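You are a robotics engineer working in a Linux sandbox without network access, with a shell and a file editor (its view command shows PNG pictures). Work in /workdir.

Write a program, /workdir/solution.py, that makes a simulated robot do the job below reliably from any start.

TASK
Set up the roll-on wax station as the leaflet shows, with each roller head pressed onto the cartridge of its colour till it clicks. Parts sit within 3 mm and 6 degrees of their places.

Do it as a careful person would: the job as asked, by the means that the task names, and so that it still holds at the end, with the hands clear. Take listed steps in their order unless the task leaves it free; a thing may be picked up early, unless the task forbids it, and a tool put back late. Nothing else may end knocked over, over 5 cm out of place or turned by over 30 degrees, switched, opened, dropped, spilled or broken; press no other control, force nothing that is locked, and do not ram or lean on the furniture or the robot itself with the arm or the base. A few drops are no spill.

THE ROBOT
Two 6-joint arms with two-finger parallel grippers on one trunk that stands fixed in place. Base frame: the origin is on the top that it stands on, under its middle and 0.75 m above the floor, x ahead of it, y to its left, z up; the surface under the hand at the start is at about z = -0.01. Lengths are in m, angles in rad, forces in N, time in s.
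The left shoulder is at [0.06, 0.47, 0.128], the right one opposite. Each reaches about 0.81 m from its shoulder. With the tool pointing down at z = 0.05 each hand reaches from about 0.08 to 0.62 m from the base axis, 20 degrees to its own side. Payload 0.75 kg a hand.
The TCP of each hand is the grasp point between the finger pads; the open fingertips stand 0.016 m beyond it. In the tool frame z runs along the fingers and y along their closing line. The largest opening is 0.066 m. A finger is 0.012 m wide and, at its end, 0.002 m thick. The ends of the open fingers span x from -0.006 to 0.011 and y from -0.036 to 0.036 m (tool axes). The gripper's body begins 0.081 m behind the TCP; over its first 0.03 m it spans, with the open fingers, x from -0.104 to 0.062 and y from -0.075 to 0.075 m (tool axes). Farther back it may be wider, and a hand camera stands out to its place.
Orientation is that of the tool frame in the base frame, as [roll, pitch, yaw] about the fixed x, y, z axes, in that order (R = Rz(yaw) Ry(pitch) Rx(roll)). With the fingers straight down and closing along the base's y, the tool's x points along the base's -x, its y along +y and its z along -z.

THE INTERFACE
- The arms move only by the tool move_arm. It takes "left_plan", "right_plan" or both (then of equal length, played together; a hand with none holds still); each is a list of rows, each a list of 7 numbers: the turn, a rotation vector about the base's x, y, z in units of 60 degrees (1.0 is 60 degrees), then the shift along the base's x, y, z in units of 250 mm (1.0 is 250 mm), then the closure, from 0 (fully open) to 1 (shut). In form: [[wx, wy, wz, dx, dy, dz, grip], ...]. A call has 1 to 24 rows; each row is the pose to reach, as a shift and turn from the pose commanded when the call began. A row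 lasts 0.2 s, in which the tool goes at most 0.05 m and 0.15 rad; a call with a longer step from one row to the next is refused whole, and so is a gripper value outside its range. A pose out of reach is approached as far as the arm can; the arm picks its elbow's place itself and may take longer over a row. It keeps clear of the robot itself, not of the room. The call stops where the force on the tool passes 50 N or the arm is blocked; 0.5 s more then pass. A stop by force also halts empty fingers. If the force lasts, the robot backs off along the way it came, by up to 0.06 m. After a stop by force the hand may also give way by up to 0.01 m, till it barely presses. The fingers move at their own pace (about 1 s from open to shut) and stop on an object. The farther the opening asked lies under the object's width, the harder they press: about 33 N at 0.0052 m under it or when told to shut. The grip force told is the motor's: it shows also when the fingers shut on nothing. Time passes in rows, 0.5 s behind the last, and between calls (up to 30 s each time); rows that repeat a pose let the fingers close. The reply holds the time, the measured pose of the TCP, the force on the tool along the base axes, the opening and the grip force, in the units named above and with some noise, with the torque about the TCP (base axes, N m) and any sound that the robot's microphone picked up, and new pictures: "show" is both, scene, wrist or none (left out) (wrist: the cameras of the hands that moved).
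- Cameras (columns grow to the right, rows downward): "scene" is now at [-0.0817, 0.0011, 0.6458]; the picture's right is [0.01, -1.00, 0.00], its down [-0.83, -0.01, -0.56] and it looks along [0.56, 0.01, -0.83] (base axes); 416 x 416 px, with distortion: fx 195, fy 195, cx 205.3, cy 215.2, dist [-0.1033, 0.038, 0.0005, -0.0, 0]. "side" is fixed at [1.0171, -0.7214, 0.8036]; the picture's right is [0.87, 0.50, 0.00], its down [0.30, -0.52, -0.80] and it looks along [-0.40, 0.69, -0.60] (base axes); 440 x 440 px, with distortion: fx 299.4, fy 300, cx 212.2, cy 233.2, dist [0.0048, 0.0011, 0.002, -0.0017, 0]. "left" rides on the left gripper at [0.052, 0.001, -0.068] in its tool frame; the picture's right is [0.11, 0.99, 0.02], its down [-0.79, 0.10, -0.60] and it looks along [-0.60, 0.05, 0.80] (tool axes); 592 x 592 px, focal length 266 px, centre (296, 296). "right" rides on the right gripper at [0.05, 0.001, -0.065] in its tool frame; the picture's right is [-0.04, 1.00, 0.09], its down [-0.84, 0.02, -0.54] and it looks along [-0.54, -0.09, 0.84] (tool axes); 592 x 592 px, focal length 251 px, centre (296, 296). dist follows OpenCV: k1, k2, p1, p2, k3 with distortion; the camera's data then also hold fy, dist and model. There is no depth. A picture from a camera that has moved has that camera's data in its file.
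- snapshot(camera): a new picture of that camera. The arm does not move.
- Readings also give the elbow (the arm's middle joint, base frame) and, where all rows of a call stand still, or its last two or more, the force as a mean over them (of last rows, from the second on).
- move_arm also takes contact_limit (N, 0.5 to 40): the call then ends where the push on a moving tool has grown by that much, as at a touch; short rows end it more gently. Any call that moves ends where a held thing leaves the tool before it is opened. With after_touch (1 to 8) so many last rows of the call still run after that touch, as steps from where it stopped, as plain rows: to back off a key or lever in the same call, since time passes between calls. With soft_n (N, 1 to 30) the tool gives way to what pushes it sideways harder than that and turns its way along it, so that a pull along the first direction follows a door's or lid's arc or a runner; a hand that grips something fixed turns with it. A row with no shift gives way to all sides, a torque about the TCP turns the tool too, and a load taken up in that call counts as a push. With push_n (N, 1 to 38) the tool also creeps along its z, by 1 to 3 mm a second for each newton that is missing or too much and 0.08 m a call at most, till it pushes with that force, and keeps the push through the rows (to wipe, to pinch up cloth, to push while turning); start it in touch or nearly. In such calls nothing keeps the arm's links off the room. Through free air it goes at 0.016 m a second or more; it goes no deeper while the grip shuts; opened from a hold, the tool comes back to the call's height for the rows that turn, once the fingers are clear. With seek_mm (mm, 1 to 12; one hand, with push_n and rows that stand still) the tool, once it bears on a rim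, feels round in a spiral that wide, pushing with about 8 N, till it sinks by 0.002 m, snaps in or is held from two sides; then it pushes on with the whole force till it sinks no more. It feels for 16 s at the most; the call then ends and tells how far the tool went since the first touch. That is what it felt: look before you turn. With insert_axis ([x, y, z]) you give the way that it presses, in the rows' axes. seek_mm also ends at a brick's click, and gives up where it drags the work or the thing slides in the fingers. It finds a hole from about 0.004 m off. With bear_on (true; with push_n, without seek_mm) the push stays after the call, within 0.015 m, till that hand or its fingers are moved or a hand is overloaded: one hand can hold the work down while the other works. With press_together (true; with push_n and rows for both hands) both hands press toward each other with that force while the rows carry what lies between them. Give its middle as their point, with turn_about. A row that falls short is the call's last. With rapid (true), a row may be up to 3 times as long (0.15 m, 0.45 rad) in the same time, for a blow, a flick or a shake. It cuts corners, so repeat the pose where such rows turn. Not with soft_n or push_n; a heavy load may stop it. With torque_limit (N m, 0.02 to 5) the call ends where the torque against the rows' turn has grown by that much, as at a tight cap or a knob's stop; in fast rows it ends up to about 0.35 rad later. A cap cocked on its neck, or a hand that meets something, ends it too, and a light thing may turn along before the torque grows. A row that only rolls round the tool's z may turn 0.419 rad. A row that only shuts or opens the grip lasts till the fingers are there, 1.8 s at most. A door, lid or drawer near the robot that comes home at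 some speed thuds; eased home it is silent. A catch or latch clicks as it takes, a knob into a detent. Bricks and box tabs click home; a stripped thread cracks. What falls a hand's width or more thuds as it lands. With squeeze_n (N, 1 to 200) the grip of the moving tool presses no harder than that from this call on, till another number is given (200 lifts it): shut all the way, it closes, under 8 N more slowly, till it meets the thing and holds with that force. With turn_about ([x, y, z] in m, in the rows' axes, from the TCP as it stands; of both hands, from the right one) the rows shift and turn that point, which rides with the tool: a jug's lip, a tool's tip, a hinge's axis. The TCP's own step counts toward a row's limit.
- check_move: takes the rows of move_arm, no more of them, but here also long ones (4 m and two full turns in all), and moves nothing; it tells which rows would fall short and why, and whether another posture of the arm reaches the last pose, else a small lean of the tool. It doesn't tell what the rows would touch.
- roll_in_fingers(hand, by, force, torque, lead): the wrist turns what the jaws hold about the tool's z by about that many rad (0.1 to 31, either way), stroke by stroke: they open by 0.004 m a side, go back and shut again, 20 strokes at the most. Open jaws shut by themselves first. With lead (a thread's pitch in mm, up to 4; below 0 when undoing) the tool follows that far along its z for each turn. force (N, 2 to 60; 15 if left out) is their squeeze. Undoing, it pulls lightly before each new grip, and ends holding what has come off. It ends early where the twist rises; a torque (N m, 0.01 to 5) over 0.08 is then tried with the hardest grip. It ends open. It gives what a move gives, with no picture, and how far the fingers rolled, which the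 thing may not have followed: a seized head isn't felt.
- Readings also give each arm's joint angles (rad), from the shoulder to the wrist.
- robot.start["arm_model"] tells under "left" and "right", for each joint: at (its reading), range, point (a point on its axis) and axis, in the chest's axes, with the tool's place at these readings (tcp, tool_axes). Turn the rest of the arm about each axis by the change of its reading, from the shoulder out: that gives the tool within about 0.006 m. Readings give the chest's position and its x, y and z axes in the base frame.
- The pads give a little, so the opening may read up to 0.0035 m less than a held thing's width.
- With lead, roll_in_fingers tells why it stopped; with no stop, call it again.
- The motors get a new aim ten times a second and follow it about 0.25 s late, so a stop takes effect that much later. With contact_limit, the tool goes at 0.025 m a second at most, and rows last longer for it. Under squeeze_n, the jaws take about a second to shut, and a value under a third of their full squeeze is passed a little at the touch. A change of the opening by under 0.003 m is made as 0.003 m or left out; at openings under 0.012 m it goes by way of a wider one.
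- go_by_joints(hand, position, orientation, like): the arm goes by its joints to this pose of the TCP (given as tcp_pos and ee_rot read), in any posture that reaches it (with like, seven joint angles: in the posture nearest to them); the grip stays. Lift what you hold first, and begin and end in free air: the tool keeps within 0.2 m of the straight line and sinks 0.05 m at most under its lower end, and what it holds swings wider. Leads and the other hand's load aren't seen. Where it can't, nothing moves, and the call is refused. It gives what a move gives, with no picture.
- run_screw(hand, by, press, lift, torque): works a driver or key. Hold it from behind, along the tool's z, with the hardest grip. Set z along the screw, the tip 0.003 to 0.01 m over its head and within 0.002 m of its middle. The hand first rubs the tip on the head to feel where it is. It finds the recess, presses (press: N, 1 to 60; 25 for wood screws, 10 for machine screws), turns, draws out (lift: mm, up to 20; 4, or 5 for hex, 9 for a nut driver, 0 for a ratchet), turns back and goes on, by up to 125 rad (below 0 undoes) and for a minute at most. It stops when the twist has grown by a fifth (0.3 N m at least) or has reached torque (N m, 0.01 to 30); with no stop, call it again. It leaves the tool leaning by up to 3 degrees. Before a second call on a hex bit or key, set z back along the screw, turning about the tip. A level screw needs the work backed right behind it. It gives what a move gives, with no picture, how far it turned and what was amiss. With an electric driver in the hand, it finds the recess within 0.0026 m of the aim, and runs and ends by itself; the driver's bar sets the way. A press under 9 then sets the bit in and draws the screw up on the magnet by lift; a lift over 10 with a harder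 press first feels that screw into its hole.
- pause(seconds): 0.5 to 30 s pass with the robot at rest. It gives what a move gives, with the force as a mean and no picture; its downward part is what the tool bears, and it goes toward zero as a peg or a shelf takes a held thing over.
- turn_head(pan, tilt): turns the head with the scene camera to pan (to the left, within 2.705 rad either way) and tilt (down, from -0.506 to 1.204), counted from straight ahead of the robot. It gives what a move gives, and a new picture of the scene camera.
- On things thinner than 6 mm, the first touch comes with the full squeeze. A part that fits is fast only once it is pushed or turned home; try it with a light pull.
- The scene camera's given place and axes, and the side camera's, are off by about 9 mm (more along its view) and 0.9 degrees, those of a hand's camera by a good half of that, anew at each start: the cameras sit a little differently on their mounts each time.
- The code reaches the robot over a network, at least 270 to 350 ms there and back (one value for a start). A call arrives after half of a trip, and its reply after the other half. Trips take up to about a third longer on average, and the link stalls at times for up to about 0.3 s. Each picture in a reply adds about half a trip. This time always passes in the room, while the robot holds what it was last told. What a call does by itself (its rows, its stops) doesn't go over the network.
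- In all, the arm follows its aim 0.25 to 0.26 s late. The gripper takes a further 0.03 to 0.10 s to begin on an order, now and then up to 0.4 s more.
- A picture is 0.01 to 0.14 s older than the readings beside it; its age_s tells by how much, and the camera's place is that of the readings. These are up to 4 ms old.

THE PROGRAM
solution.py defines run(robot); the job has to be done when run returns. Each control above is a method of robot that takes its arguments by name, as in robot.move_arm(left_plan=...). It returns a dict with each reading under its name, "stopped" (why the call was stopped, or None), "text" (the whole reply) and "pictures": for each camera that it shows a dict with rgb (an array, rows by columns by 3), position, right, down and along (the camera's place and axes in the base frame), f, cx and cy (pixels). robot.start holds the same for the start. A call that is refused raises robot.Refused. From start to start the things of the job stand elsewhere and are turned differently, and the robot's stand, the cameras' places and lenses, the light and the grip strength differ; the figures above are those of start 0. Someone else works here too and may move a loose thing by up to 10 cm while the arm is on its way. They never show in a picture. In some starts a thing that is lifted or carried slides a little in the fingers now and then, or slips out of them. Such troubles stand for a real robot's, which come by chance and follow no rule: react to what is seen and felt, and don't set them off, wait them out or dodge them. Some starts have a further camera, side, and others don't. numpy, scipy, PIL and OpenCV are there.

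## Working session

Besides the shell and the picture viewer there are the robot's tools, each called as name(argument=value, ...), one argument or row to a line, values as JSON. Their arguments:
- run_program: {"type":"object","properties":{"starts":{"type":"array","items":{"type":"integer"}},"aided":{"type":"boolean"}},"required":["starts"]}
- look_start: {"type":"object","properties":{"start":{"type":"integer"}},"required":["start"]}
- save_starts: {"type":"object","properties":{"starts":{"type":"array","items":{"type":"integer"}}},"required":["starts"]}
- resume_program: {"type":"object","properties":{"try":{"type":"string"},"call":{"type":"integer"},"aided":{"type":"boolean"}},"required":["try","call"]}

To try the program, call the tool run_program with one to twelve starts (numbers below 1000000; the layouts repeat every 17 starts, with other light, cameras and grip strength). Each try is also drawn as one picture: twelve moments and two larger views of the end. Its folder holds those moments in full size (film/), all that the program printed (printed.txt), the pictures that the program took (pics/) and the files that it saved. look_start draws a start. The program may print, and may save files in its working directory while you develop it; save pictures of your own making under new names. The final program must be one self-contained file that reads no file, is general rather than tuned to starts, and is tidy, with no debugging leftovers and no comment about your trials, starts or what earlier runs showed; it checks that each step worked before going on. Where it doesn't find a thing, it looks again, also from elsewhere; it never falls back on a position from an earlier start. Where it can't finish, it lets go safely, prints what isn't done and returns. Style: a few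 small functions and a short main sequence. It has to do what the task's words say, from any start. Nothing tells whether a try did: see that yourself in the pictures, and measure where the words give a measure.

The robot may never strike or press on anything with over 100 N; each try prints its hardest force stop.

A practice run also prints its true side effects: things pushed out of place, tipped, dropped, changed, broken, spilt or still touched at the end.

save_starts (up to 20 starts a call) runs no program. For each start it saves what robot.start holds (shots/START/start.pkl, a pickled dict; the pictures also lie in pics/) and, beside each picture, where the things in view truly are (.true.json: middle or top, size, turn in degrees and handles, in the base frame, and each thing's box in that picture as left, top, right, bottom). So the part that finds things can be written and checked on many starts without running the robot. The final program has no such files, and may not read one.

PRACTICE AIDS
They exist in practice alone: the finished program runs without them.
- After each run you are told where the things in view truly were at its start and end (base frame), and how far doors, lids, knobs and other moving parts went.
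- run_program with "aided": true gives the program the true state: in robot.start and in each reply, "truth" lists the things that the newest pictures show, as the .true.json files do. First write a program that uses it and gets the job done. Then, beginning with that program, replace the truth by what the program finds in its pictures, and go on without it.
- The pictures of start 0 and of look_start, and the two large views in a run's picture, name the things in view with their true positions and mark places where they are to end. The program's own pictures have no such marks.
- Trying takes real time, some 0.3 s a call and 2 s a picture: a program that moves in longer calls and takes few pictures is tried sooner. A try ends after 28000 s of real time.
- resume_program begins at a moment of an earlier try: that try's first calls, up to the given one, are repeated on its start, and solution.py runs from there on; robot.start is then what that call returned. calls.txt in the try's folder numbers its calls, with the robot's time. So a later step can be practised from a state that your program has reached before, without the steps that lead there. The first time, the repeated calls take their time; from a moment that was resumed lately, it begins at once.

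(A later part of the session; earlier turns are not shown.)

```bash
cd /workdir && cat src/e_survey.py src/f_scene.py
```

```text
# ---------------------------------------------------------------- survey and calibration

# Tool poses of the left hand (the right one mirrors them): x, y, z in cm, lean about x and y, roll.
PARK = (30, 50, 28, 0, 0, 0)
SURVEY = [(21, 50, 21, -30, -20, -45), (23, 52, 20, -5, 15, -70), (39, 40, 21, -20, 30, -40),
          (50, 48, 21, -35, -5, -95), (49, 52, 21, -10, -30, -100), (40, 34, 26, 15, -10, -130),
          (40, 18, 26, -10, -35, -165), (39, 17, 20, -35, -10, -140), (21, 9, 24, -25, -25, -120),
          (30, 26, 20, 20, -30, -55), (23, 8, 23, -20, 30, -30), (21, 9, 20, 20, -25, 45),
          (20, 28, 20, 30, 5, 0), (24, 29, 25, -35, 10, 5)]
LIKELY_ERRORS = np.r_[np.array([1.5, 0.5, 0.5, 3, 2, 2]) * DEG, [5 * MM] * 3, [0.3 * DEG] * 3,
                      [2 * MM] * 3, [0.23 * DEG] * 3]


def station(arm, numbers):
    x, y, z, about_x, about_y, roll = np.multiply(numbers, 1 if arm.side == "left" else [1, -1, 1, -1, 1, -1])
    lean = turn([about_x * DEG, about_y * DEG, 0])
    return arm.joints(shift([x / 100, y / 100, z / 100]) @ lean @ turn(Z * roll * DEG) @ turn(Y * np.pi))


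def match_features(views):
    """Features seen in two views, as rows: the two view numbers, the two rays, the feature's size."""
    sift, features, rows = cv2.SIFT_create(1200, contrastThreshold=0.015, enable_precise_upscale=True), [], []
    for view in views:
        keys, codes = sift.detectAndCompute(cv2.cvtColor(view.rgb, cv2.COLOR_RGB2GRAY), None)
        features.append((view.rays(np.array([k.pt for k in keys])), np.sqrt(codes / codes.sum(1, keepdims=True)),
                         np.array([k.size for k in keys])))
    for i, j in itertools.combinations(range(len(views)), 2):
        (rays, codes, size), (other_rays, other_codes, other_size) = features[i], features[j]
        unlike = 1 - codes @ other_codes.T
        partner, (best, second) = unlike.argmin(1), np.partition(unlike, 1)[:, :2].T
        pairs = np.c_[np.tile([i, j], (len(rays), 1)), rays, other_rays[partner], np.hypot(size, other_size[partner])]
        pairs = pairs[(best < 0.6 * second) & (unlike.min(0)[partner] == best)
                      & (norm(rays - other_rays[partner], axis=1) > 0.012)]
        if len(pairs) >= 15:
            _, agree = cv2.findEssentialMat(pairs[:, 2:4], pairs[:, 5:7], np.eye(3), cv2.USAC_FAST, 0.999, 0.0046)
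            if agree is not None and agree.sum() >= 12:
                rows.append(pairs[agree.ravel() > 0])
    if len(rows) < len(views):
        raise Trouble("the pictures have too little in common to calibrate the arms")
    return np.vstack(rows)


def sight_lines(views, matches):
    """For both views of each match: the camera's pose and the direction of its ray."""
    poses = np.array([view.locate() for view in views])[matches[:, :2].T.astype(int)]
    return poses, dot(poses[..., :3, :3], np.array([matches[:, None, 2:5], matches[:, None, 5:8]]))


def calibrate(arms, views, matches):
    """Find the errors of both arms with which the two rays of every match meet."""
    def misses(x):
        for arm, errors in zip(arms, x.reshape(2, -1)):
            arm.errors = errors * LIKELY_ERRORS
        poses, rays = sight_lines(views, matches)
        normals = np.cross(poses[1, :, :3, 3] - poses[0, :, :3, 3], rays[::-1])
        slope = norm(np.cross(normals, poses[..., :3, 2]), axis=(0, 2))
        return 260 * dot(rays[0], normals[0]) / slope / (0.2 + 0.02 * matches[:, 8])

    x, steps = np.zeros(36), np.eye(36)
    for tolerance in (60, 30, 15, 8, 4, 2, 1.5, 1.5, 1.5, 1.5):
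        miss = misses(x)
        J = np.array([(misses(x + 0.001 * step) - miss) / 0.001 for step in steps])
        weighted = J * 0.5 / (tolerance ** 2 + miss ** 2)
        x -= np.linalg.solve(weighted @ J.T + steps, weighted @ miss + x)
    if np.median(abs(misses(x))) > 3:
        raise Trouble("the calibration of the arms does not fit the pictures")


def survey(arms):
    """Photograph the table from many sides, one hand after the other."""
    views = []
    for arm in arms:
        arm.jump(station(arm, PARK))
    for arm in arms:
        for numbers in SURVEY:
            arm.swing(station(arm, numbers))
            views.append(View(arm))
        arm.swing(station(arm, PARK))
    return views


# ---------------------------------------------------------------- finding the things

HEAD_OF = {"yellow": "wide head", "pink": "medium head", "green": "narrow head"}
BOARD, VOXEL = 7.5 * MM, 3.75 * MM
AREA = np.array([[0.02, -0.66], [0.76, 0.66]])
DIRECTIONS = np.float32([(turn(Z * yaw * DEG) @ turn(Y * tilt * DEG))[:3, 2] for tilt, yaws in (
    (0, [0]), (90, range(0, 180, 15)), (45, range(0, 360, 45))) for yaw in yaws])
ROBOT = [block((210, 220), -20, 90, at=(40, y)) for y in (-470, 470)] + [block((130, 100), -20, 700, at=(-20, 0))]


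class Part:
    def __init__(self, model, scale, colour=None):
        self.kind, self.colour, self.scale = model.split()[-1], colour, scale
        self.name = f"{colour} {self.kind}" if colour else self.kind
        self.shape = Shape(*MODELS[model], scale)
        self.enough = 0.45 if model == "cover" else 0.58          # share of its outline that proves it there
        self.pose, self.since, self.fitted = None, 0, False      # since: first view that shows it as it lies

    def at(self, x, y, z):
        """The pose of a point of the part's drawing."""
        return self.pose @ shift(np.array([x, y, z]) * MM * self.scale - self.shape.middle)

    def solids(self):
        return [] if self.pose is None else [faces(apply(self.pose, c)) for c in self.shape.blocks]


def edge_volume(views, colour, grid):
    """For each voxel and each of the DIRECTIONS: in what share of the views an edge runs there."""
    points = np.float32(grid.reshape(len(grid), -1, 3))
    votes, count = np.zeros((grid.size // 3, len(DIRECTIONS)), np.float32), 2.0
    for view in views:
        free = cv2.resize(np.float32(view.free), view.rgb.shape[1::-1])[..., None]
        planes = cv2.remap(np.dstack([view.edges(colour) * free, free]), view.pixels(points), None, cv2.INTER_NEAREST)
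        planes = planes.reshape(-1, 4)
        lit = np.flatnonzero(planes[:, 0])
        normals, count = planes[lit, :3], count + planes[:, 3:]
        votes[lit] += np.maximum(norm(normals, axis=1, keepdims=True) - 3 * abs(normals @ DIRECTIONS.T), 0)
    volume = np.uint8(255 * votes / count).reshape(*grid.shape[:3], -1)
    return volume - np.minimum(volume, uniform_filter(volume, (7, 7, 7, 1)))


def lattice(area, heights):
    return np.stack(np.meshgrid(*(np.arange(*ends, VOXEL) for ends in area.T), heights, indexing="ij"), -1)


def find_dock(views):
    """The purple dock, and with it the scale of the kit."""
    plane = lattice(AREA, [0.03])[:, :, 0]
    seen = np.array([view.shows(plane) for view in views])
    purple = (seen * [view.sample(plane, view.tinted("purple")) for view in views]).sum(0) / (seen.sum(0) + 2)
    patches = np.uint8(purple > 0.5 * cv2.blur(purple, (25, 25)).max())
    outlines = cv2.findContours(patches, cv2.RETR_EXTERNAL, cv2.CHAIN_APPROX_SIMPLE)[0]
    if not outlines:
        raise Trouble("the dock is not in sight")
    a, b, c, _ = cv2.boxPoints(cv2.minAreaRect(max(outlines, key=cv2.contourArea)))[:, ::-1] * VOXEL + AREA[0]
    length = max(a - b, c - b, key=norm)
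    pose, scale = frame([*(a + c) / 2, 0.02], Z, [*length * -np.sign(length[1]), 0]), 0.96
    for step, reaches in ((0.03, (12, 12, 8, 4, 2)), (0.012, (3, 2)), (0.005, (2, 1)), (0.002, (1, 1))):
        trials = [(s, *fit(Shape(*MODELS["dock"], s), pose, views, (), reaches)) for s in scale + step * np.arange(-2, 3)]
        scale, pose, found, count = max(trials, key=lambda t: t[2].sum() / t[3].sum())
    if found.sum() < 0.4 * count.sum():
        raise Trouble("the purple thing in sight does not look like the dock")
    dock = Part("dock", scale)
    dock.pose = pose
    return dock


def find_leaflet(views, matches, table):
    """A wedge round the leaflet, from the printed features that rise above the table behind the dock."""
    poses, rays = sight_lines(views, matches)
    eyes, rays = poses[..., :3, 3], unit(rays)
    normal, span = np.cross(*rays), eyes[1] - eyes[0]
    points = eyes[0] + rays[0] * (dot(np.cross(span, rays[1]), normal) / (dot(normal, normal) + 1e-12))[:, None]
    points = apply(inv(table), points[(norm(normal, axis=1) > 0.1) & (abs(dot(span, unit(normal))) < 2 * MM)])
    points = points[(abs(points - [0, 0.25, 0.18]) < [0.5, 0.13, 0.16]).all(1)]
    if len(points) < 20:
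        raise Trouble("the leaflet is not in sight")
    a, b, c = np.random.default_rng(0).choice(points, (3, 200))
    normals = unit(np.cross(b - a, c - a))
    near = (abs(points @ normals.T - dot(a, normals)) < 3 * MM) & (abs(normals[:, 1]) > 0.5)
    on = points[near[:, near.sum(0).argmax()]]
    skew, lean, foot = np.linalg.lstsq(np.c_[on[:, 0], on[:, 2], np.ones(len(on))], on[:, 1])[0]
    left, right = np.percentile(on[:, 0], [0.5, 99.5])
    height, middle = on[:, 2].max() + 0.02, (left + right) / 2
    width = max(right - left, 0.84 - (right - left)) / MM
    stand = table @ frame([middle, foot + skew * middle + lean * height, 0], Z, [1, skew, 0])
    return apply(stand, block((width, 2 * abs(lean) * height / MM + 10), 0, height / MM, (width, 10)))


def resting_turns(kind):
    """The ways a part can stand or lie on a flat top, then those in which it can lean on something."""
    leans = [(0, 0), (90, 0), (0, 90), (180, 0)] + [(109, 0)] * (kind == "head")
    level = [turn(Z * yaw * DEG) @ turn(X * a * DEG) @ turn(Y * b * DEG)
             for a, b in leans + [(11, 0), (0, 10)] for yaw in range(0, 360 if a % 180 or b else 180, 9)]
    tipped = [turn(Z * yaw * DEG) @ turn(X * tilt * DEG) @ turn(Z * spin * DEG) for tilt in range(12, 130, 12)
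              for spin in range(0, 180, 30 if tilt < 30 else 15) for yaw in range(0, 360, 12)]
    return level, tipped


def guesses(shape, turns, volume, origin, per_place):
    """Poses, turned in one of these ways, at which a shape matches a volume of edge evidence; best first."""
    seeds = np.argwhere(cv2.dilate(volume[:, :, 4:].max((2, 3)), np.ones((13, 13))) > 35)
    seeds = np.vstack([np.c_[seeds, np.full(len(seeds), level)] for level in (0, 2)])
    padded = np.ascontiguousarray(np.pad(volume.T, [(0, 0)] + [(18, 18)] * 3))
    strides, found, given = np.array(padded.strides[::-1]), [], []
    surface, starts = shape.points + shape.radius * unit(shape.face_a + shape.face_b), (seeds + 18) @ strides[:3]
    for R in turns if len(seeds) else ():
        rest = shift(-Z * apply(R, shape.corners)[:, 2].min()) @ R
        cells = np.c_[np.round(apply(rest, surface) / VOXEL), abs(apply(R, shape.along) @ DIRECTIONS.T).argmax(1)]
        in_sight = np.maximum(shape.face_a @ R[2, :3], shape.face_b @ R[2, :3]) > -0.3
        cells, best = cells[in_sight].astype(int) @ strides, np.arange(len(seeds))
        for some, keep in ((cells[::1 + len(cells) // 25], 400), (cells, 20)):
            scores = padded.take(starts[best] + some[:, None]).sum(0) / len(some) ** 0.5
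            top = np.argpartition(-scores, min(keep, len(best) - 1))[:keep]
            best, scores = best[top], scores[top]
        found += [(score, shift(origin + seed * VOXEL) @ rest) for score, seed in zip(scores, seeds[best])]
    for _, T in sorted(found, key=lambda pair: -pair[0]):
        near = [P for P in given if norm(T[:3, 3] - P[:3, 3]) < 0.025]
        if len(near) < per_place and not any(norm(T[:3, 3] - P[:3, 3]) < 0.01 and T[:3, 2] @ P[:3, 2] > 0.93
                                     and abs(T[:3, 0] @ P[:3, 0]) > 0.93 for P in near):
            given.append(T)
            yield T


def open_end_down(shape, pose, views, solids):
    """A cover's pose with its foot at the open end, which looks less milky than the sides next to it."""
    options = np.array([turn(Y * quarter * np.pi / 2) for quarter in range(4)])
    borders = 1.0 * (shape.face_a @ options[:, :3, 2].T < -0.9) - (shape.face_b @ options[:, :3, 2].T < -0.9)
    pairs, steps, count = apply(pose, shape.points - np.array([shape.face_b, shape.face_a]) * 6 * MM), 0, 10
    for view in views:
        ray = unit(shape.points - apply(inv(pose), view.eye))
        a, b = dot(ray, shape.face_a), dot(ray, shape.face_b)
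        seen = ((a * b > 0) & (np.minimum(abs(a), abs(b)) > 0.3) & view.shows(pairs).all(0)
                & ~hidden(pairs[0], view.eye[None], solids) & (norm(view.eye - pose[:3, 3]) < 0.45))
        milky = view.sample(pairs, cv2.blur(view.rgb, (3, 3))) @ [-0.9, 0.05, 1.05]
        steps, count = steps + np.clip(milky[0] - milky[1], -10, 10) * seen @ borders, count + seen @ abs(borders)
    return pose @ options[np.argmin(steps / count - 2 * (pose @ options)[:, 2, 2])]


class Scene:
    """What is known of the table, and all the pictures that it is known from."""

    def __init__(self, arms, views, matches):
        self.arms, self.views, self.dock = arms, views, find_dock(views)
        scale = self.dock.scale
        board = self.dock.at(0, 0, 0)
        self.table = board @ shift(-Z * BOARD)
        self.tops = [apply(self.table, block((3000, 3000), -200, 0)), apply(board, block((840, 300), -50, 0) * scale)]
        self.racks = [apply(board, block(size, 0, 14, at=at) * scale)
                      for size, at in (((262, 44), (273, 70)), ((96, 40), (-349, -60)))]
        self.leaflet = find_leaflet(views, matches, self.table)
        self.parts = ([Part(model, scale, colour) for colour, head in HEAD_OF.items() for model in ("cartridge", head)]
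                      + [Part(model, scale) for model in ["warmer"] * 3 + ["carton"] + ["cover"] * 3])

    def standing(self, but=None):
        return [part for part in [self.dock] + self.parts if part.pose is not None and part is not but]

    def blocks(self, but=None):
        return ROBOT + self.racks + [self.leaflet] + [apply(p.pose, c) for p in self.standing(but) for c in p.shape.blocks]

    def obstacles(self, but):
        return [faces(c) for c in self.tops + self.blocks(but)] + [faces(self.leaflet) - [0, 0, 0, 0.008]]

    def opaque(self, but):
        return ([faces(c) for c in self.racks + [self.leaflet]]
                + [solid for part in self.standing(but) if part.kind != "cover" for solid in part.solids()])

    def fit(self, part, pose, views, **options):
        """Fit a part in the nearest views that show it: its pose, and what share of its outline is there."""
        solids, middle = self.opaque(part), pose[:3, 3]
        near = sorted(views, key=lambda v: norm(v.eye - middle) / (0.05 + v.shows(apply(pose, part.shape.corners)).mean()))
        pose, found, count = fit(part.shape, pose, near[:10], solids, **options)
        return pose, found.sum() / (count.sum() + 20)

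    def search(self, views, area=AREA):
        """Look for the parts whose places are not known, anywhere in an area and turned in any way."""
        grid = lattice(area, self.table[2, 3] + VOXEL * np.arange(33))
        for colour, group in itertools.groupby([p for p in self.parts if p.pose is None], lambda p: p.colour):
            volume = edge_volume(views, colour, grid)
            lit = volume.max(3) > 10
            for _, alike in itertools.groupby(group, lambda p: p.kind):
                volume[lit] *= clearance(grid[lit], map(faces, self.blocks()))[:, None] > 4 * MM
                self.volume = volume  #DEV
                self.assign(list(alike), views, volume, grid[0, 0, 0])

    def assign(self, parts, views, volume, origin):
        """Give parts that are all alike the best of the guessed poses that the pictures bear out."""
        first = parts[0]
        for turns in resting_turns(first.kind):
            poses, fits = guesses(first.shape, turns, volume, origin, 40 if first.colour else 4), []
            for count in (30, 30, 60):
                fits += [self.identify(first, T, views) for T in itertools.islice(poses, count)]
                for pose, share in sorted(fits, key=lambda pair: -pair[1]):
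                    if share > first.enough and clearance(pose[:3, 3], [faces(c) for c in self.blocks()]) > 8 * MM:
                        parts[0].share, parts[0].tries = share, len(fits)  #DEV
                        parts[0].pose, parts = pose, parts[1:]
                        if not parts:
                            return

    def identify(self, part, guess, views):
        pose, share = self.fit(part, guess, views)
        if part.kind == "cover" and share > 0.3:
            pose = open_end_down(part.shape, pose, views, self.opaque(part))
        if part.kind == "carton" and pose[2, 2] < 0:
            pose = pose @ turn(X * np.pi)
        return self.fit(part, pose, views) if share > 0.3 else (pose, share)
```

```bash
cd /workdir && cat src/g_plan.py src/h_skills.py solution.py dev/lib.py dev/det.py dev/detall.sh
```

```text
# ---------------------------------------------------------------- planning

HAND = [block((58, 150), -115, -81, at=(-4, 0)), block((50, 44), -140, -82, at=(-83, 0)),
        block((26, 20), -95, -64, at=(51, 0)), block((70, 56), -200, -115)]
LIMBS = {1: fill(block((110, 90), 150, 335, at=(35, 0)), 0.05), 2: fill(block((60, 80), -25, 325), 0.04)}
CAMERA = np.array([0.051, 0, -0.067])
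PINCH, SLACK, BACK_OFF, LIFT = 0.010, 0.016, 0.06, 0.05
GRIP_HEIGHT = {"carton": 80, "warmer": 91, "cartridge": 95, "head": 8, "cover": 40}      # mm in the drawing
Grip = namedtuple("Grip", "tool width cost")        # tool: the tool's pose in the part's frame
Move = namedtuple("Move", "arm grip target cost")
random = np.random.default_rng(0)


@functools.cache
def hand_points(opening):
    gaps = [0.007, 0.015] * 2 + [0.018] * len(HAND)
    return np.vstack([fill(c, gap) for c, gap in zip(fingers(min(opening, FULLY_OPEN)) + HAND, gaps)])


def room(arm, q, on_tool, solids):
    """The clearance of an arm, and of points that ride on its tool, at each row of joint angles."""
    frames = arm.base() @ chain(q)
    points = [p @ frames[i, :, :3, :3].swapaxes(1, 2) + frames[i, :, None, :3, 3] for i, p in [*LIMBS.items(), (5, on_tool)]]
    return clearance(np.concatenate(points, 1), solids).min(1)


@functools.cache
def grips(part):
    """All the ways to hold a part: by its broad faces, its narrow ones, or a warmer by one wall."""
    height, size = GRIP_HEIGHT[part.kind], part.shape.size
    holds, body = [((0, 0, height), Y, size[1], 0), ((0, 0, height), X, size[0], 2)], part.shape.blocks
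    if part.kind == "warmer":
        holds += [((x, y, 98), X, 6.7 * MM * part.scale, 5) for x in (-29.7, 29.7) for y in (-3, 3)]
        body = [block(wall, 0, 100, at=np.multiply(at, side)) * part.scale - part.shape.middle
                for wall, at in (((6.7, 38), (29.7, 0)), ((66, 6.7), (0, 15.7))) for side in (-1, 1)]
    found, solids = [], [faces(c) for c in body]
    for (point, axis, width, cost), side, angle in itertools.product(holds, (-1, 1), np.arange(0, 360, 6) * DEG):
        along = turn(axis * angle)[:3, 2]
        tool = frame(np.array(point) * MM * part.scale - part.shape.middle - along * PINCH, along, np.cross(side * axis, along))
        if width < FULLY_OPEN - 5 * MM and clearance(apply(tool, hand_points(width + SLACK)), solids).min() > 0:
            found.append(Grip(tool, width, cost))
    return found


def grip_costs(arm, part, pose, solids, lift=LIFT):
    """For each grip, how awkward it is for the arm to take or leave the part at a pose; inf if it cannot."""
    tools = pose @ np.array([grip.tool for grip in grips(part)])
    stops = [tools @ shift(-Z * BACK_OFF * s) for s in (0, 0.4, 1)] + [shift(Z * lift * s) @ tools for s in (0.4, 1)]
    q, costs = arm.joints(np.stack(stops, 1)), np.full(len(tools), np.inf)
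    for i in np.flatnonzero(in_range(q).all(1) & (tools[:, 2, 2] < -0.4) & (np.ptp(q, axis=1).max(1) < 1.5)):
        gap = room(arm, q[i], hand_points(grips(part)[i].width + SLACK), solids).min()
        if gap > 1 * MM:
            strain = 0.05 / (0.05 + np.minimum(q[i] - LOWEST, HIGHEST - q[i]).min())
            costs[i] = grips(part)[i].cost + 4 * (1 + tools[i, 2, 2]) + 6 * MM / gap + strain
    return costs


def fitting_costs(arm, part, home, depth, solids):
    """Like grip_costs, for the part's place in the station; the camera has to see down its side."""
    outside = [(abs(apply(grip.tool, CAMERA)) - part.shape.size / 2)[:2].max() for grip in grips(part)]
    return grip_costs(arm, part, home, solids, depth + 0.03) + np.where(np.array(outside) > 0.012, 0, np.inf)


def cheapest(part, takes, leaves):
    """The best move, from the costs of taking {arm: costs} and of leaving [(arm, target, costs)]."""
    moves = [Move(arm, grips(part)[np.argmin(takes[arm] + costs)], target, np.min(takes[arm] + costs))
             for arm, target, costs in leaves]
    return min(moves, key=lambda move: move.cost)


def free_spots(scene, part, lean):
    """Poses, in random order, in which the part could be put down well clear of everything."""
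    others = [faces(c) for c in scene.blocks(part)]
    for _ in range(1500):
        rest = turn(Z * random.uniform(0, 2 * np.pi)) @ lean
        corners = apply(rest, part.shape.corners)
        spot = random.uniform([-0.38, -0.24], [0.38, 0.13])
        beyond = (abs(corners[:, :2] + spot) - np.array([0.42, 0.15]) * part.scale).max(1)
        if beyond.max() < -0.008 or beyond.min() > 0.008:
            pose = scene.table @ shift([*spot, BOARD * (beyond[0] < 0) - corners[:, 2].min()]) @ rest
            if clearance(apply(pose, fill(part.shape.blocks[0], 0.015)), others).min() > 0.025:
                yield pose


def plan_move(scene, part, home, depth):
    """The next move for a part: straight to its place if that is handy, else to a better spot on the table."""
    solids = scene.obstacles(part)

    def at(pose):
        return {arm: grip_costs(arm, part, pose, solids) for arm in scene.arms}

    takes = at(part.pose)
    fits = [(arm, T, fitting_costs(arm, part, T, depth, solids)) for arm in scene.arms for T in (home, home @ turn(Z * np.pi))]
    direct = cheapest(part, takes, fits)
    moves = [direct]
    for spot in itertools.islice(free_spots(scene, part, np.eye(4)), 150 * (direct.cost > 8)):
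        there = at(spot)
        first = cheapest(part, takes, [(arm, spot, there[arm]) for arm in there])
        moves.append(first._replace(cost=first.cost + 2 + cheapest(part, there, fits).cost))
    if all(move.cost == np.inf for move in moves):
        for spot in itertools.islice(free_spots(scene, part, turn(X * np.pi / 2)), 100):
            moves.append(cheapest(part, takes, [(arm, spot, costs) for arm, costs in at(spot).items()]))
    best = min(moves, key=lambda move: move.cost)
    if best.cost == np.inf:
        raise Trouble("neither hand can get at it")
    return best, best is direct


def plan_way(scene, arm, goal):
    """A curve in joint space from where the arm is to the goal that keeps clear of everything."""
    on_tool, solids, start = hand_points(arm.opening), scene.obstacles(arm.held), arm.goal
    if arm.held:
        on_tool = np.vstack([hand_points(arm.width)] + [apply(arm.in_hand, fill(c, 0.012)) for c in arm.held.shape.blocks])
    s = np.linspace(0, 1, 50)
    for attempt in range(400):
        size = min(attempt / 60, 1)
        knots = np.linspace(start, goal, 4)
        knots[1:3] += size * (random.normal(0, 0.25, (2, 6)) - np.outer(random.random(2), [0, 0.8, 0.3, 0, -0.6, 0]))
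        knots[1:3] += min(attempt, 1) * np.outer(random.random(2) * [-1, 1], goal - start) / 3
        way = BPoly(knots[:, None], [0, 1])
        q = way(s)
        if (q > np.minimum(LOWEST, start) - 0.01).all() and (q < np.maximum(HIGHEST, start) + 0.01).all():
            gaps = room(arm, q, on_tool, solids)
            if (gaps > np.minimum(0.025, np.minimum(gaps[0] + 0.06 * s, gaps[-1] + 0.06 * s[::-1])) - 2 * MM).all():
                return way
    raise Trouble(f"there is no clear way for the {arm.side} arm")


def plan_look(scene, arm, point, part, earlier):
    """Joint angles for a close look at a point, from another side than the earlier views."""
    turns = Rotation.from_rotvec(random.normal(0, 0.45, (600, 3)) * [1, 1, 0]) * Rotation.from_rotvec(np.outer(random.uniform(-np.pi, np.pi, 600), Z))
    tools = np.tile(shift(point), (600, 1, 1))
    tools[:, :3, :3] = turns.as_matrix() * [-1, 1, -1]
    tools[:, :3, 3] -= dot(tools[:, :3, :3], random.uniform([0, 0, 0.11], [0.03, 0, 0.17], (600, 1, 3)))
    q, eyes = arm.joints(tools), tools[:, :3, :3] @ CAMERA + tools[:, :3, 3]
    alike = sum(np.exp(6 * (unit(eyes - point) @ unit(view.eye - point) - 1)) for view in earlier)
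    costs = 4 * alike + 0.5 * abs(q - arm.goal).max(1) + 8 * norm(eyes - point, axis=1) + 3 * hidden(eyes, point[None], scene.opaque(part))
    solids = scene.obstacles(None)
    for i in np.argsort(costs):
        if in_range(q[i]) and tools[i, 2, 3] > 0.135 and room(arm, q[i:i + 1], hand_points(arm.opening), solids)[0] > 0.03:
            return q[i]
    raise Trouble(f"the {arm.side} hand cannot get a look at it")


# ---------------------------------------------------------------- handling the parts

SQUEEZE = {"carton": 12, "cover": 12}       # N; the other parts are sturdy


def travel(scene, arm, goal):
    """Move an arm through free air, once the other one is out of the way."""
    for other in scene.arms:
        if other is not arm and abs(other.goal - station(other, PARK)).max() > 0.2:
            other.follow(plan_way(scene, other, station(other, PARK)))
    arm.follow(plan_way(scene, arm, goal))


def look(scene, arm, point, part, count, views=()):
    views = list(views)
    for _ in range(count):
        travel(scene, arm, plan_look(scene, arm, point, part, views))
        views.append(View(arm))
    return views


def confirm(scene, part, views):
    """Measure a part anew; it has to be where it was thought to be, in the last view too."""
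    pose, found, count = fit(part.shape, part.pose, views, scene.opaque(part))
    LOG("confirm", difference(part.pose, pose) / U, found / (count + 1e-9), count)  #DEV
    if found.sum() < 0.8 * part.enough * count.sum() or found[-1] < 0.6 * part.enough * (count[-1] - 5):
        raise Trouble("it is no longer where it was seen")
    part.pose = pose


def measure_in_hand(scene, arm, doubt):
    """Measure how the part sits in the fingers."""
    part, tool, view = arm.held, arm.tool(), View(arm)
    pose, found, count = fit(part.shape, tool @ arm.in_hand, [view], scene.opaque(part), (3, 2, 2, 1, 1), doubt, tool @ shift(Z * PINCH))
    LOG("in hand", difference(arm.in_hand, inv(tool) @ pose) / U, found / (count + 1e-9), count, arm.read("grip_width"), pic=(view, part, pose))  #DEV
    arm.in_hand = inv(tool) @ pose
    return view


def pick(scene, part, move):
    arm, grip = move.arm, move.grip
    views = look(scene, arm, part.pose[:3, 3], part, 2)
    confirm(scene, part, views)
    travel(scene, arm, arm.joints(part.pose @ grip.tool @ shift(-Z * BACK_OFF)))
    confirm(scene, part, views + [View(arm)])
    tool = part.pose @ grip.tool
    arm.opening = min(grip.width + SLACK, FULLY_OPEN)
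    arm.line(tool @ shift(-Z * 0.035))
    arm.settle(1.2 * MM)
    arm.line(tool, 0.3)
    arm.settle(0.7 * MM, PINCH)
    LOG("at grip", difference(tool, arm.tool()) / U)  #DEV
    arm.grip(0, SQUEEZE.get(part.kind, 200))
    arm.width = float(arm.read("grip_width"))
    LOG("gripped", arm.width, round(grip.width, 4), arm.read("grasp_force"), difference(tool, arm.tool()) / U)  #DEV
    if not -4.5 * MM < arm.width - grip.width < 3 * MM:
        raise Trouble(f"the fingers shut to {arm.width / MM:.0f} mm, not on its {grip.width / MM:.0f} mm")
    arm.held = part
    arm.in_hand = moved(np.eye(4), difference(np.eye(4), inv(arm.tool()) @ tool) * [1, 0, 1, 0, 1, 0]) @ inv(grip.tool)
    arm.line(shift(Z * LIFT) @ tool, 0.3)
    measure_in_hand(scene, arm, (1.5, 0.7, 1, 0.7, 3, 0.5))


def let_go(arm):
    arm.held.pose, arm.held = arm.tool() @ arm.in_hand, None
    arm.grip(arm.width + SLACK * 0.8)
    arm.line(arm.tool() @ shift(-Z * BACK_OFF), 0.4)
    arm.opening = FULLY_OPEN
import sys,traceback; sys.path.insert(0,'/workdir/dev')
from lib import *
def extra(arm): return [l for l in arm.reply['text'].split('\n') if not l.startswith(('time','left','right','chest','head'))]
def insert(sc,arm,p,r,at,depth):
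    def home():
        H=r.at(*at)@shift(p.shape.middle);return H if H[:3,0]@m0[:3,0]>0 else H@turn(Z*np.pi)
    m0=sc.move.target;foot=shift(-p.shape.middle)
    def st(n): LOG(n,difference(np.eye(4),inv(entry@foot)@arm.tool()@arm.in_hand@foot)/U,'F',arm.read('wrist_force'),*extra(arm));return (inv(entry)@arm.tool()@arm.in_hand)[2,3]
    def go(T,**k): arm.line(T@inv(arm.in_hand),**k)
    entry=home()@shift(Z*depth)
    travel(sc,arm,arm.joints(entry@shift(Z*0.028)@inv(arm.in_hand)));measure_in_hand(sc,arm,(.7,.5,.5,.5,2,.4))
    go(entry@shift(Z*0.004),speed=0.2);st('above');arm.settle(0.5*MM,(arm.in_hand@foot)[2,3]);st('settled')
    v=measure_in_hand(sc,arm,(.5,.5,.3,.5,1,.4));T,f,c=fit(r.shape,r.pose,[v],sc.opaque(r)+[faces(apply(arm.tool()@arm.in_hand,b)) for b in p.shape.blocks],(2,1,1),(.7,.7,.4,.2,.2,.3))
    LOG('receiver',difference(r.pose,T)/U,f/c,c,pic=(v,r,T));r.pose=T;entry=home()@shift(Z*depth)
    go(entry@shift(Z*0.002),speed=0.1);arm.settle(0.35*MM,(arm.in_hand@foot)[2,3]);st('settled')
    go(entry@shift(-Z*0.005),speed=0.05);z=st('straight')
    for k in range(4):
        if z<-0.003: break
        sx,sy=SIGNS[[0,3,1,2][k],1:];half=p.shape.size/2;corner=shift(half*[sx,sy,-1]);cap=-1 if p.kind=='head' else 1
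        def tilted(a,b,off,z): return entry@shift([cap*sx*off,cap*sy*off,z])@corner@turn([-sy*a*0.002/half[1],sx*b*0.002/half[0],0])@inv(corner)
        go(entry@shift(Z*0.004),speed=0.1);go(tilted(1,1,-0.002,0.002),speed=0.2);arm.settle(0.7*MM,(arm.in_hand@foot)[2,3]);st(' tilted')
        go(tilted(1,1,-0.002,-0.003),speed=0.1);st(' down');F=dict(force=entry[:3,:3]@[cap*sx*.6,cap*sy*.6,0],point=(entry@corner)[:3,3])
        go(tilted(1,1,0.001,-0.003),rows=3,**F);st(' slid');go(tilted(0,0,0.001,-0.003),rows=8,**F);st(' level');go(tilted(0,0,0.0,-0.006),rows=3);z=st(' in')
    if z>-0.003: raise Trouble('not in')
    go(home(),speed=0.2);st('home');c=(home()@foot)[:3,3]
    go(home()@shift(-Z*0.005),speed=0.1);st('beyond')
    if p.kind=='head':
        for f in (5,10,20,30,38): go(home(),force=-Z*f,point=c,rows=3);st(f'press {f}')
    arm.line(arm.tool(),rows=2);let_go(arm);views=look(sc,arm,p.pose[:3,3],p,2,[View(arm)]);p.pose,f,c=fit(p.shape,p.pose,views,sc.opaque(p))
    LOG('RESULT',p.name,difference(np.eye(4),inv(home())@p.pose)/U,f/(c+1e-9),c,pic=(views[-1],p,p.pose))
def run(robot):
    s,sc=cached(robot);P=sc.parts
    W=sorted(P[6:9],key=lambda p:-p.pose[1,3]);C=sorted(P[10:],key=lambda p:-p.pose[1,3]);k={4:2,7:1,3:0,1:1}[s]
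    jobs=[(P[9],sc.dock,(*SLOT,12),28),(W[k],sc.dock,(*BAYS[k],12),28),(P[2*k],W[k],(0,0,15),85),(P[2*k+1],P[2*k],(0,0,100),10),(C[0],W[k],(0,0,100),48)]
    try:
        for p,r,at,d in jobs:
            d*=MM*p.scale;sc.move,direct=plan_move(sc,p,r.at(*at)@shift(p.shape.middle),d);LOG('=====',p.name,sc.move.arm.side,direct)
            if not direct: continue
            pick(sc,p,sc.move);p.pose=None;insert(sc,sc.move.arm,p,r,at,d)
    except Exception: LOG(traceback.format_exc(-2))
    dump(PICS,'pics.pkl')
import glob as _g, sys, pickle, time, copy
sys.path.insert(0,'/workdir/dev')
for _f in sorted(_g.glob('/workdir/src/*.py')): exec(compile(open(_f).read(),_f,'exec'))
np.set_printoptions(precision=2,suppress=True,linewidth=200)
U=np.array([MM]*3+[DEG]*3)
Arm.__getstate__=lambda s:{k:({a:b for a,b in v.items() if a!='pictures'} if k=='reply' else v) for k,v in s.__dict__.items() if k!='robot'}
def dump(o,f): pickle.dump(o,open(f,'wb'))
def load(f): return pickle.load(open(f,'rb'))
import os
PICS=[];CLOCK=[None]
def LOG(*a,pic=None):
    t=max(x.reply['time'] for x in CLOCK[0]) if CLOCK[0] else 0
    if pic: PICS.append(pic);a+=(f'#{len(PICS)-1}',)
    with np.printoptions(precision=2,suppress=True,linewidth=300,formatter={'float_kind':lambda x:f'{x:.2f}'.rstrip('0').rstrip('.') if abs(x)<1 else f'{x:.1f}'}):
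        print(f'{t:.0f}',*a,file=open('log.txt','a'))
def cached(robot):
    s=int(os.getcwd().split('start')[1].split('_')[0]);sc=load(sorted(_g.glob(f'/workdir/runs/*_start{s}/scene.pkl'))[0]);CLOCK[0]=sc.arms
    for a in sc.arms: e=a.errors;a.__init__(robot,a.side);a.errors=e;a.jump(station(a,PARK))
    return s,sc
def overlay(view,part,pose,k=2):
    im=cv2.resize(view.rgb[...,::-1],None,fx=k,fy=k,interpolation=cv2.INTER_CUBIC)
    for a in (view.pixels(outline(part.shape,pose,[view],[])[1])+.5)*k-.5: cv2.circle(im,tuple((a*16).astype(int)),20,(0,0,255),-1,cv2.LINE_AA,4)
    return im
from lib import *
import crops
NAME={'honey':'yellow','rose':'pink','aloe':'green','wide':'yellow','medium':'pink','narrow':'green'}
def tname(t):
    w=t['name'].split();return (NAME[w[0]]+' ' if w[0] in NAME else '')+w[-1]
def compare(sc,tr,verbose=True):
    d=[t for t in tr if tname(t)=='dock'][0];G=shift(d['centre'])@inv(shift(sc.dock.pose[:3,3]));o=[]
    for p in sc.parts:
        if p.pose is None: o.append(f'{p.name} MISSING');continue
        T=G@p.pose;c=[t for t in tr if tname(t)==p.name]
        if not c: continue
        t=min(c,key=lambda t:norm(t['centre']-T[:3,3]));e=norm(t['centre']-T[:3,3])/MM;tl=np.arccos(T[2,2].clip(-1,1))/DEG-t['tilt']
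        o.append(f'{p.kind[:2]}{getattr(p,"share",0)*100:.0f}/{getattr(p,"tries",0)}'+(f' [{p.name} {e:.0f}mm tilt {tl+t["tilt"]:.0f} vs {t["tilt"]}]' if e>6 or abs(tl)>3 else ''))
    return ' '.join(o)
if __name__=='__main__':
  for run in sys.argv[1:]:
    s=int(run.split('start')[1]);arms,views,M,_=load(f'/workdir/runs/{run}/survey.pkl');t=time.time();sc=Scene(arms,views,M);t1=time.time();tr=crops.truth(s);ims=[]
    sc.search(views);cv2.imwrite(f'/workdir/v/vol{s}.png',cv2.resize(sc.volume[::-1,::-1,4:].max((2,3)),None,fx=3,fy=3))
    print(s,f'{t1-t:.0f}s {time.time()-t1:.0f}s scale {sc.dock.scale:.3f}',compare(sc,tr),flush=True)
    sc.volume=None;dump(sc,f'/workdir/runs/{run}/scene.pkl')
cd /workdir/dev; export OMP_NUM_THREADS=1; echo "$@" | xargs -n1 -P2 python3 det.py 2>&1
```

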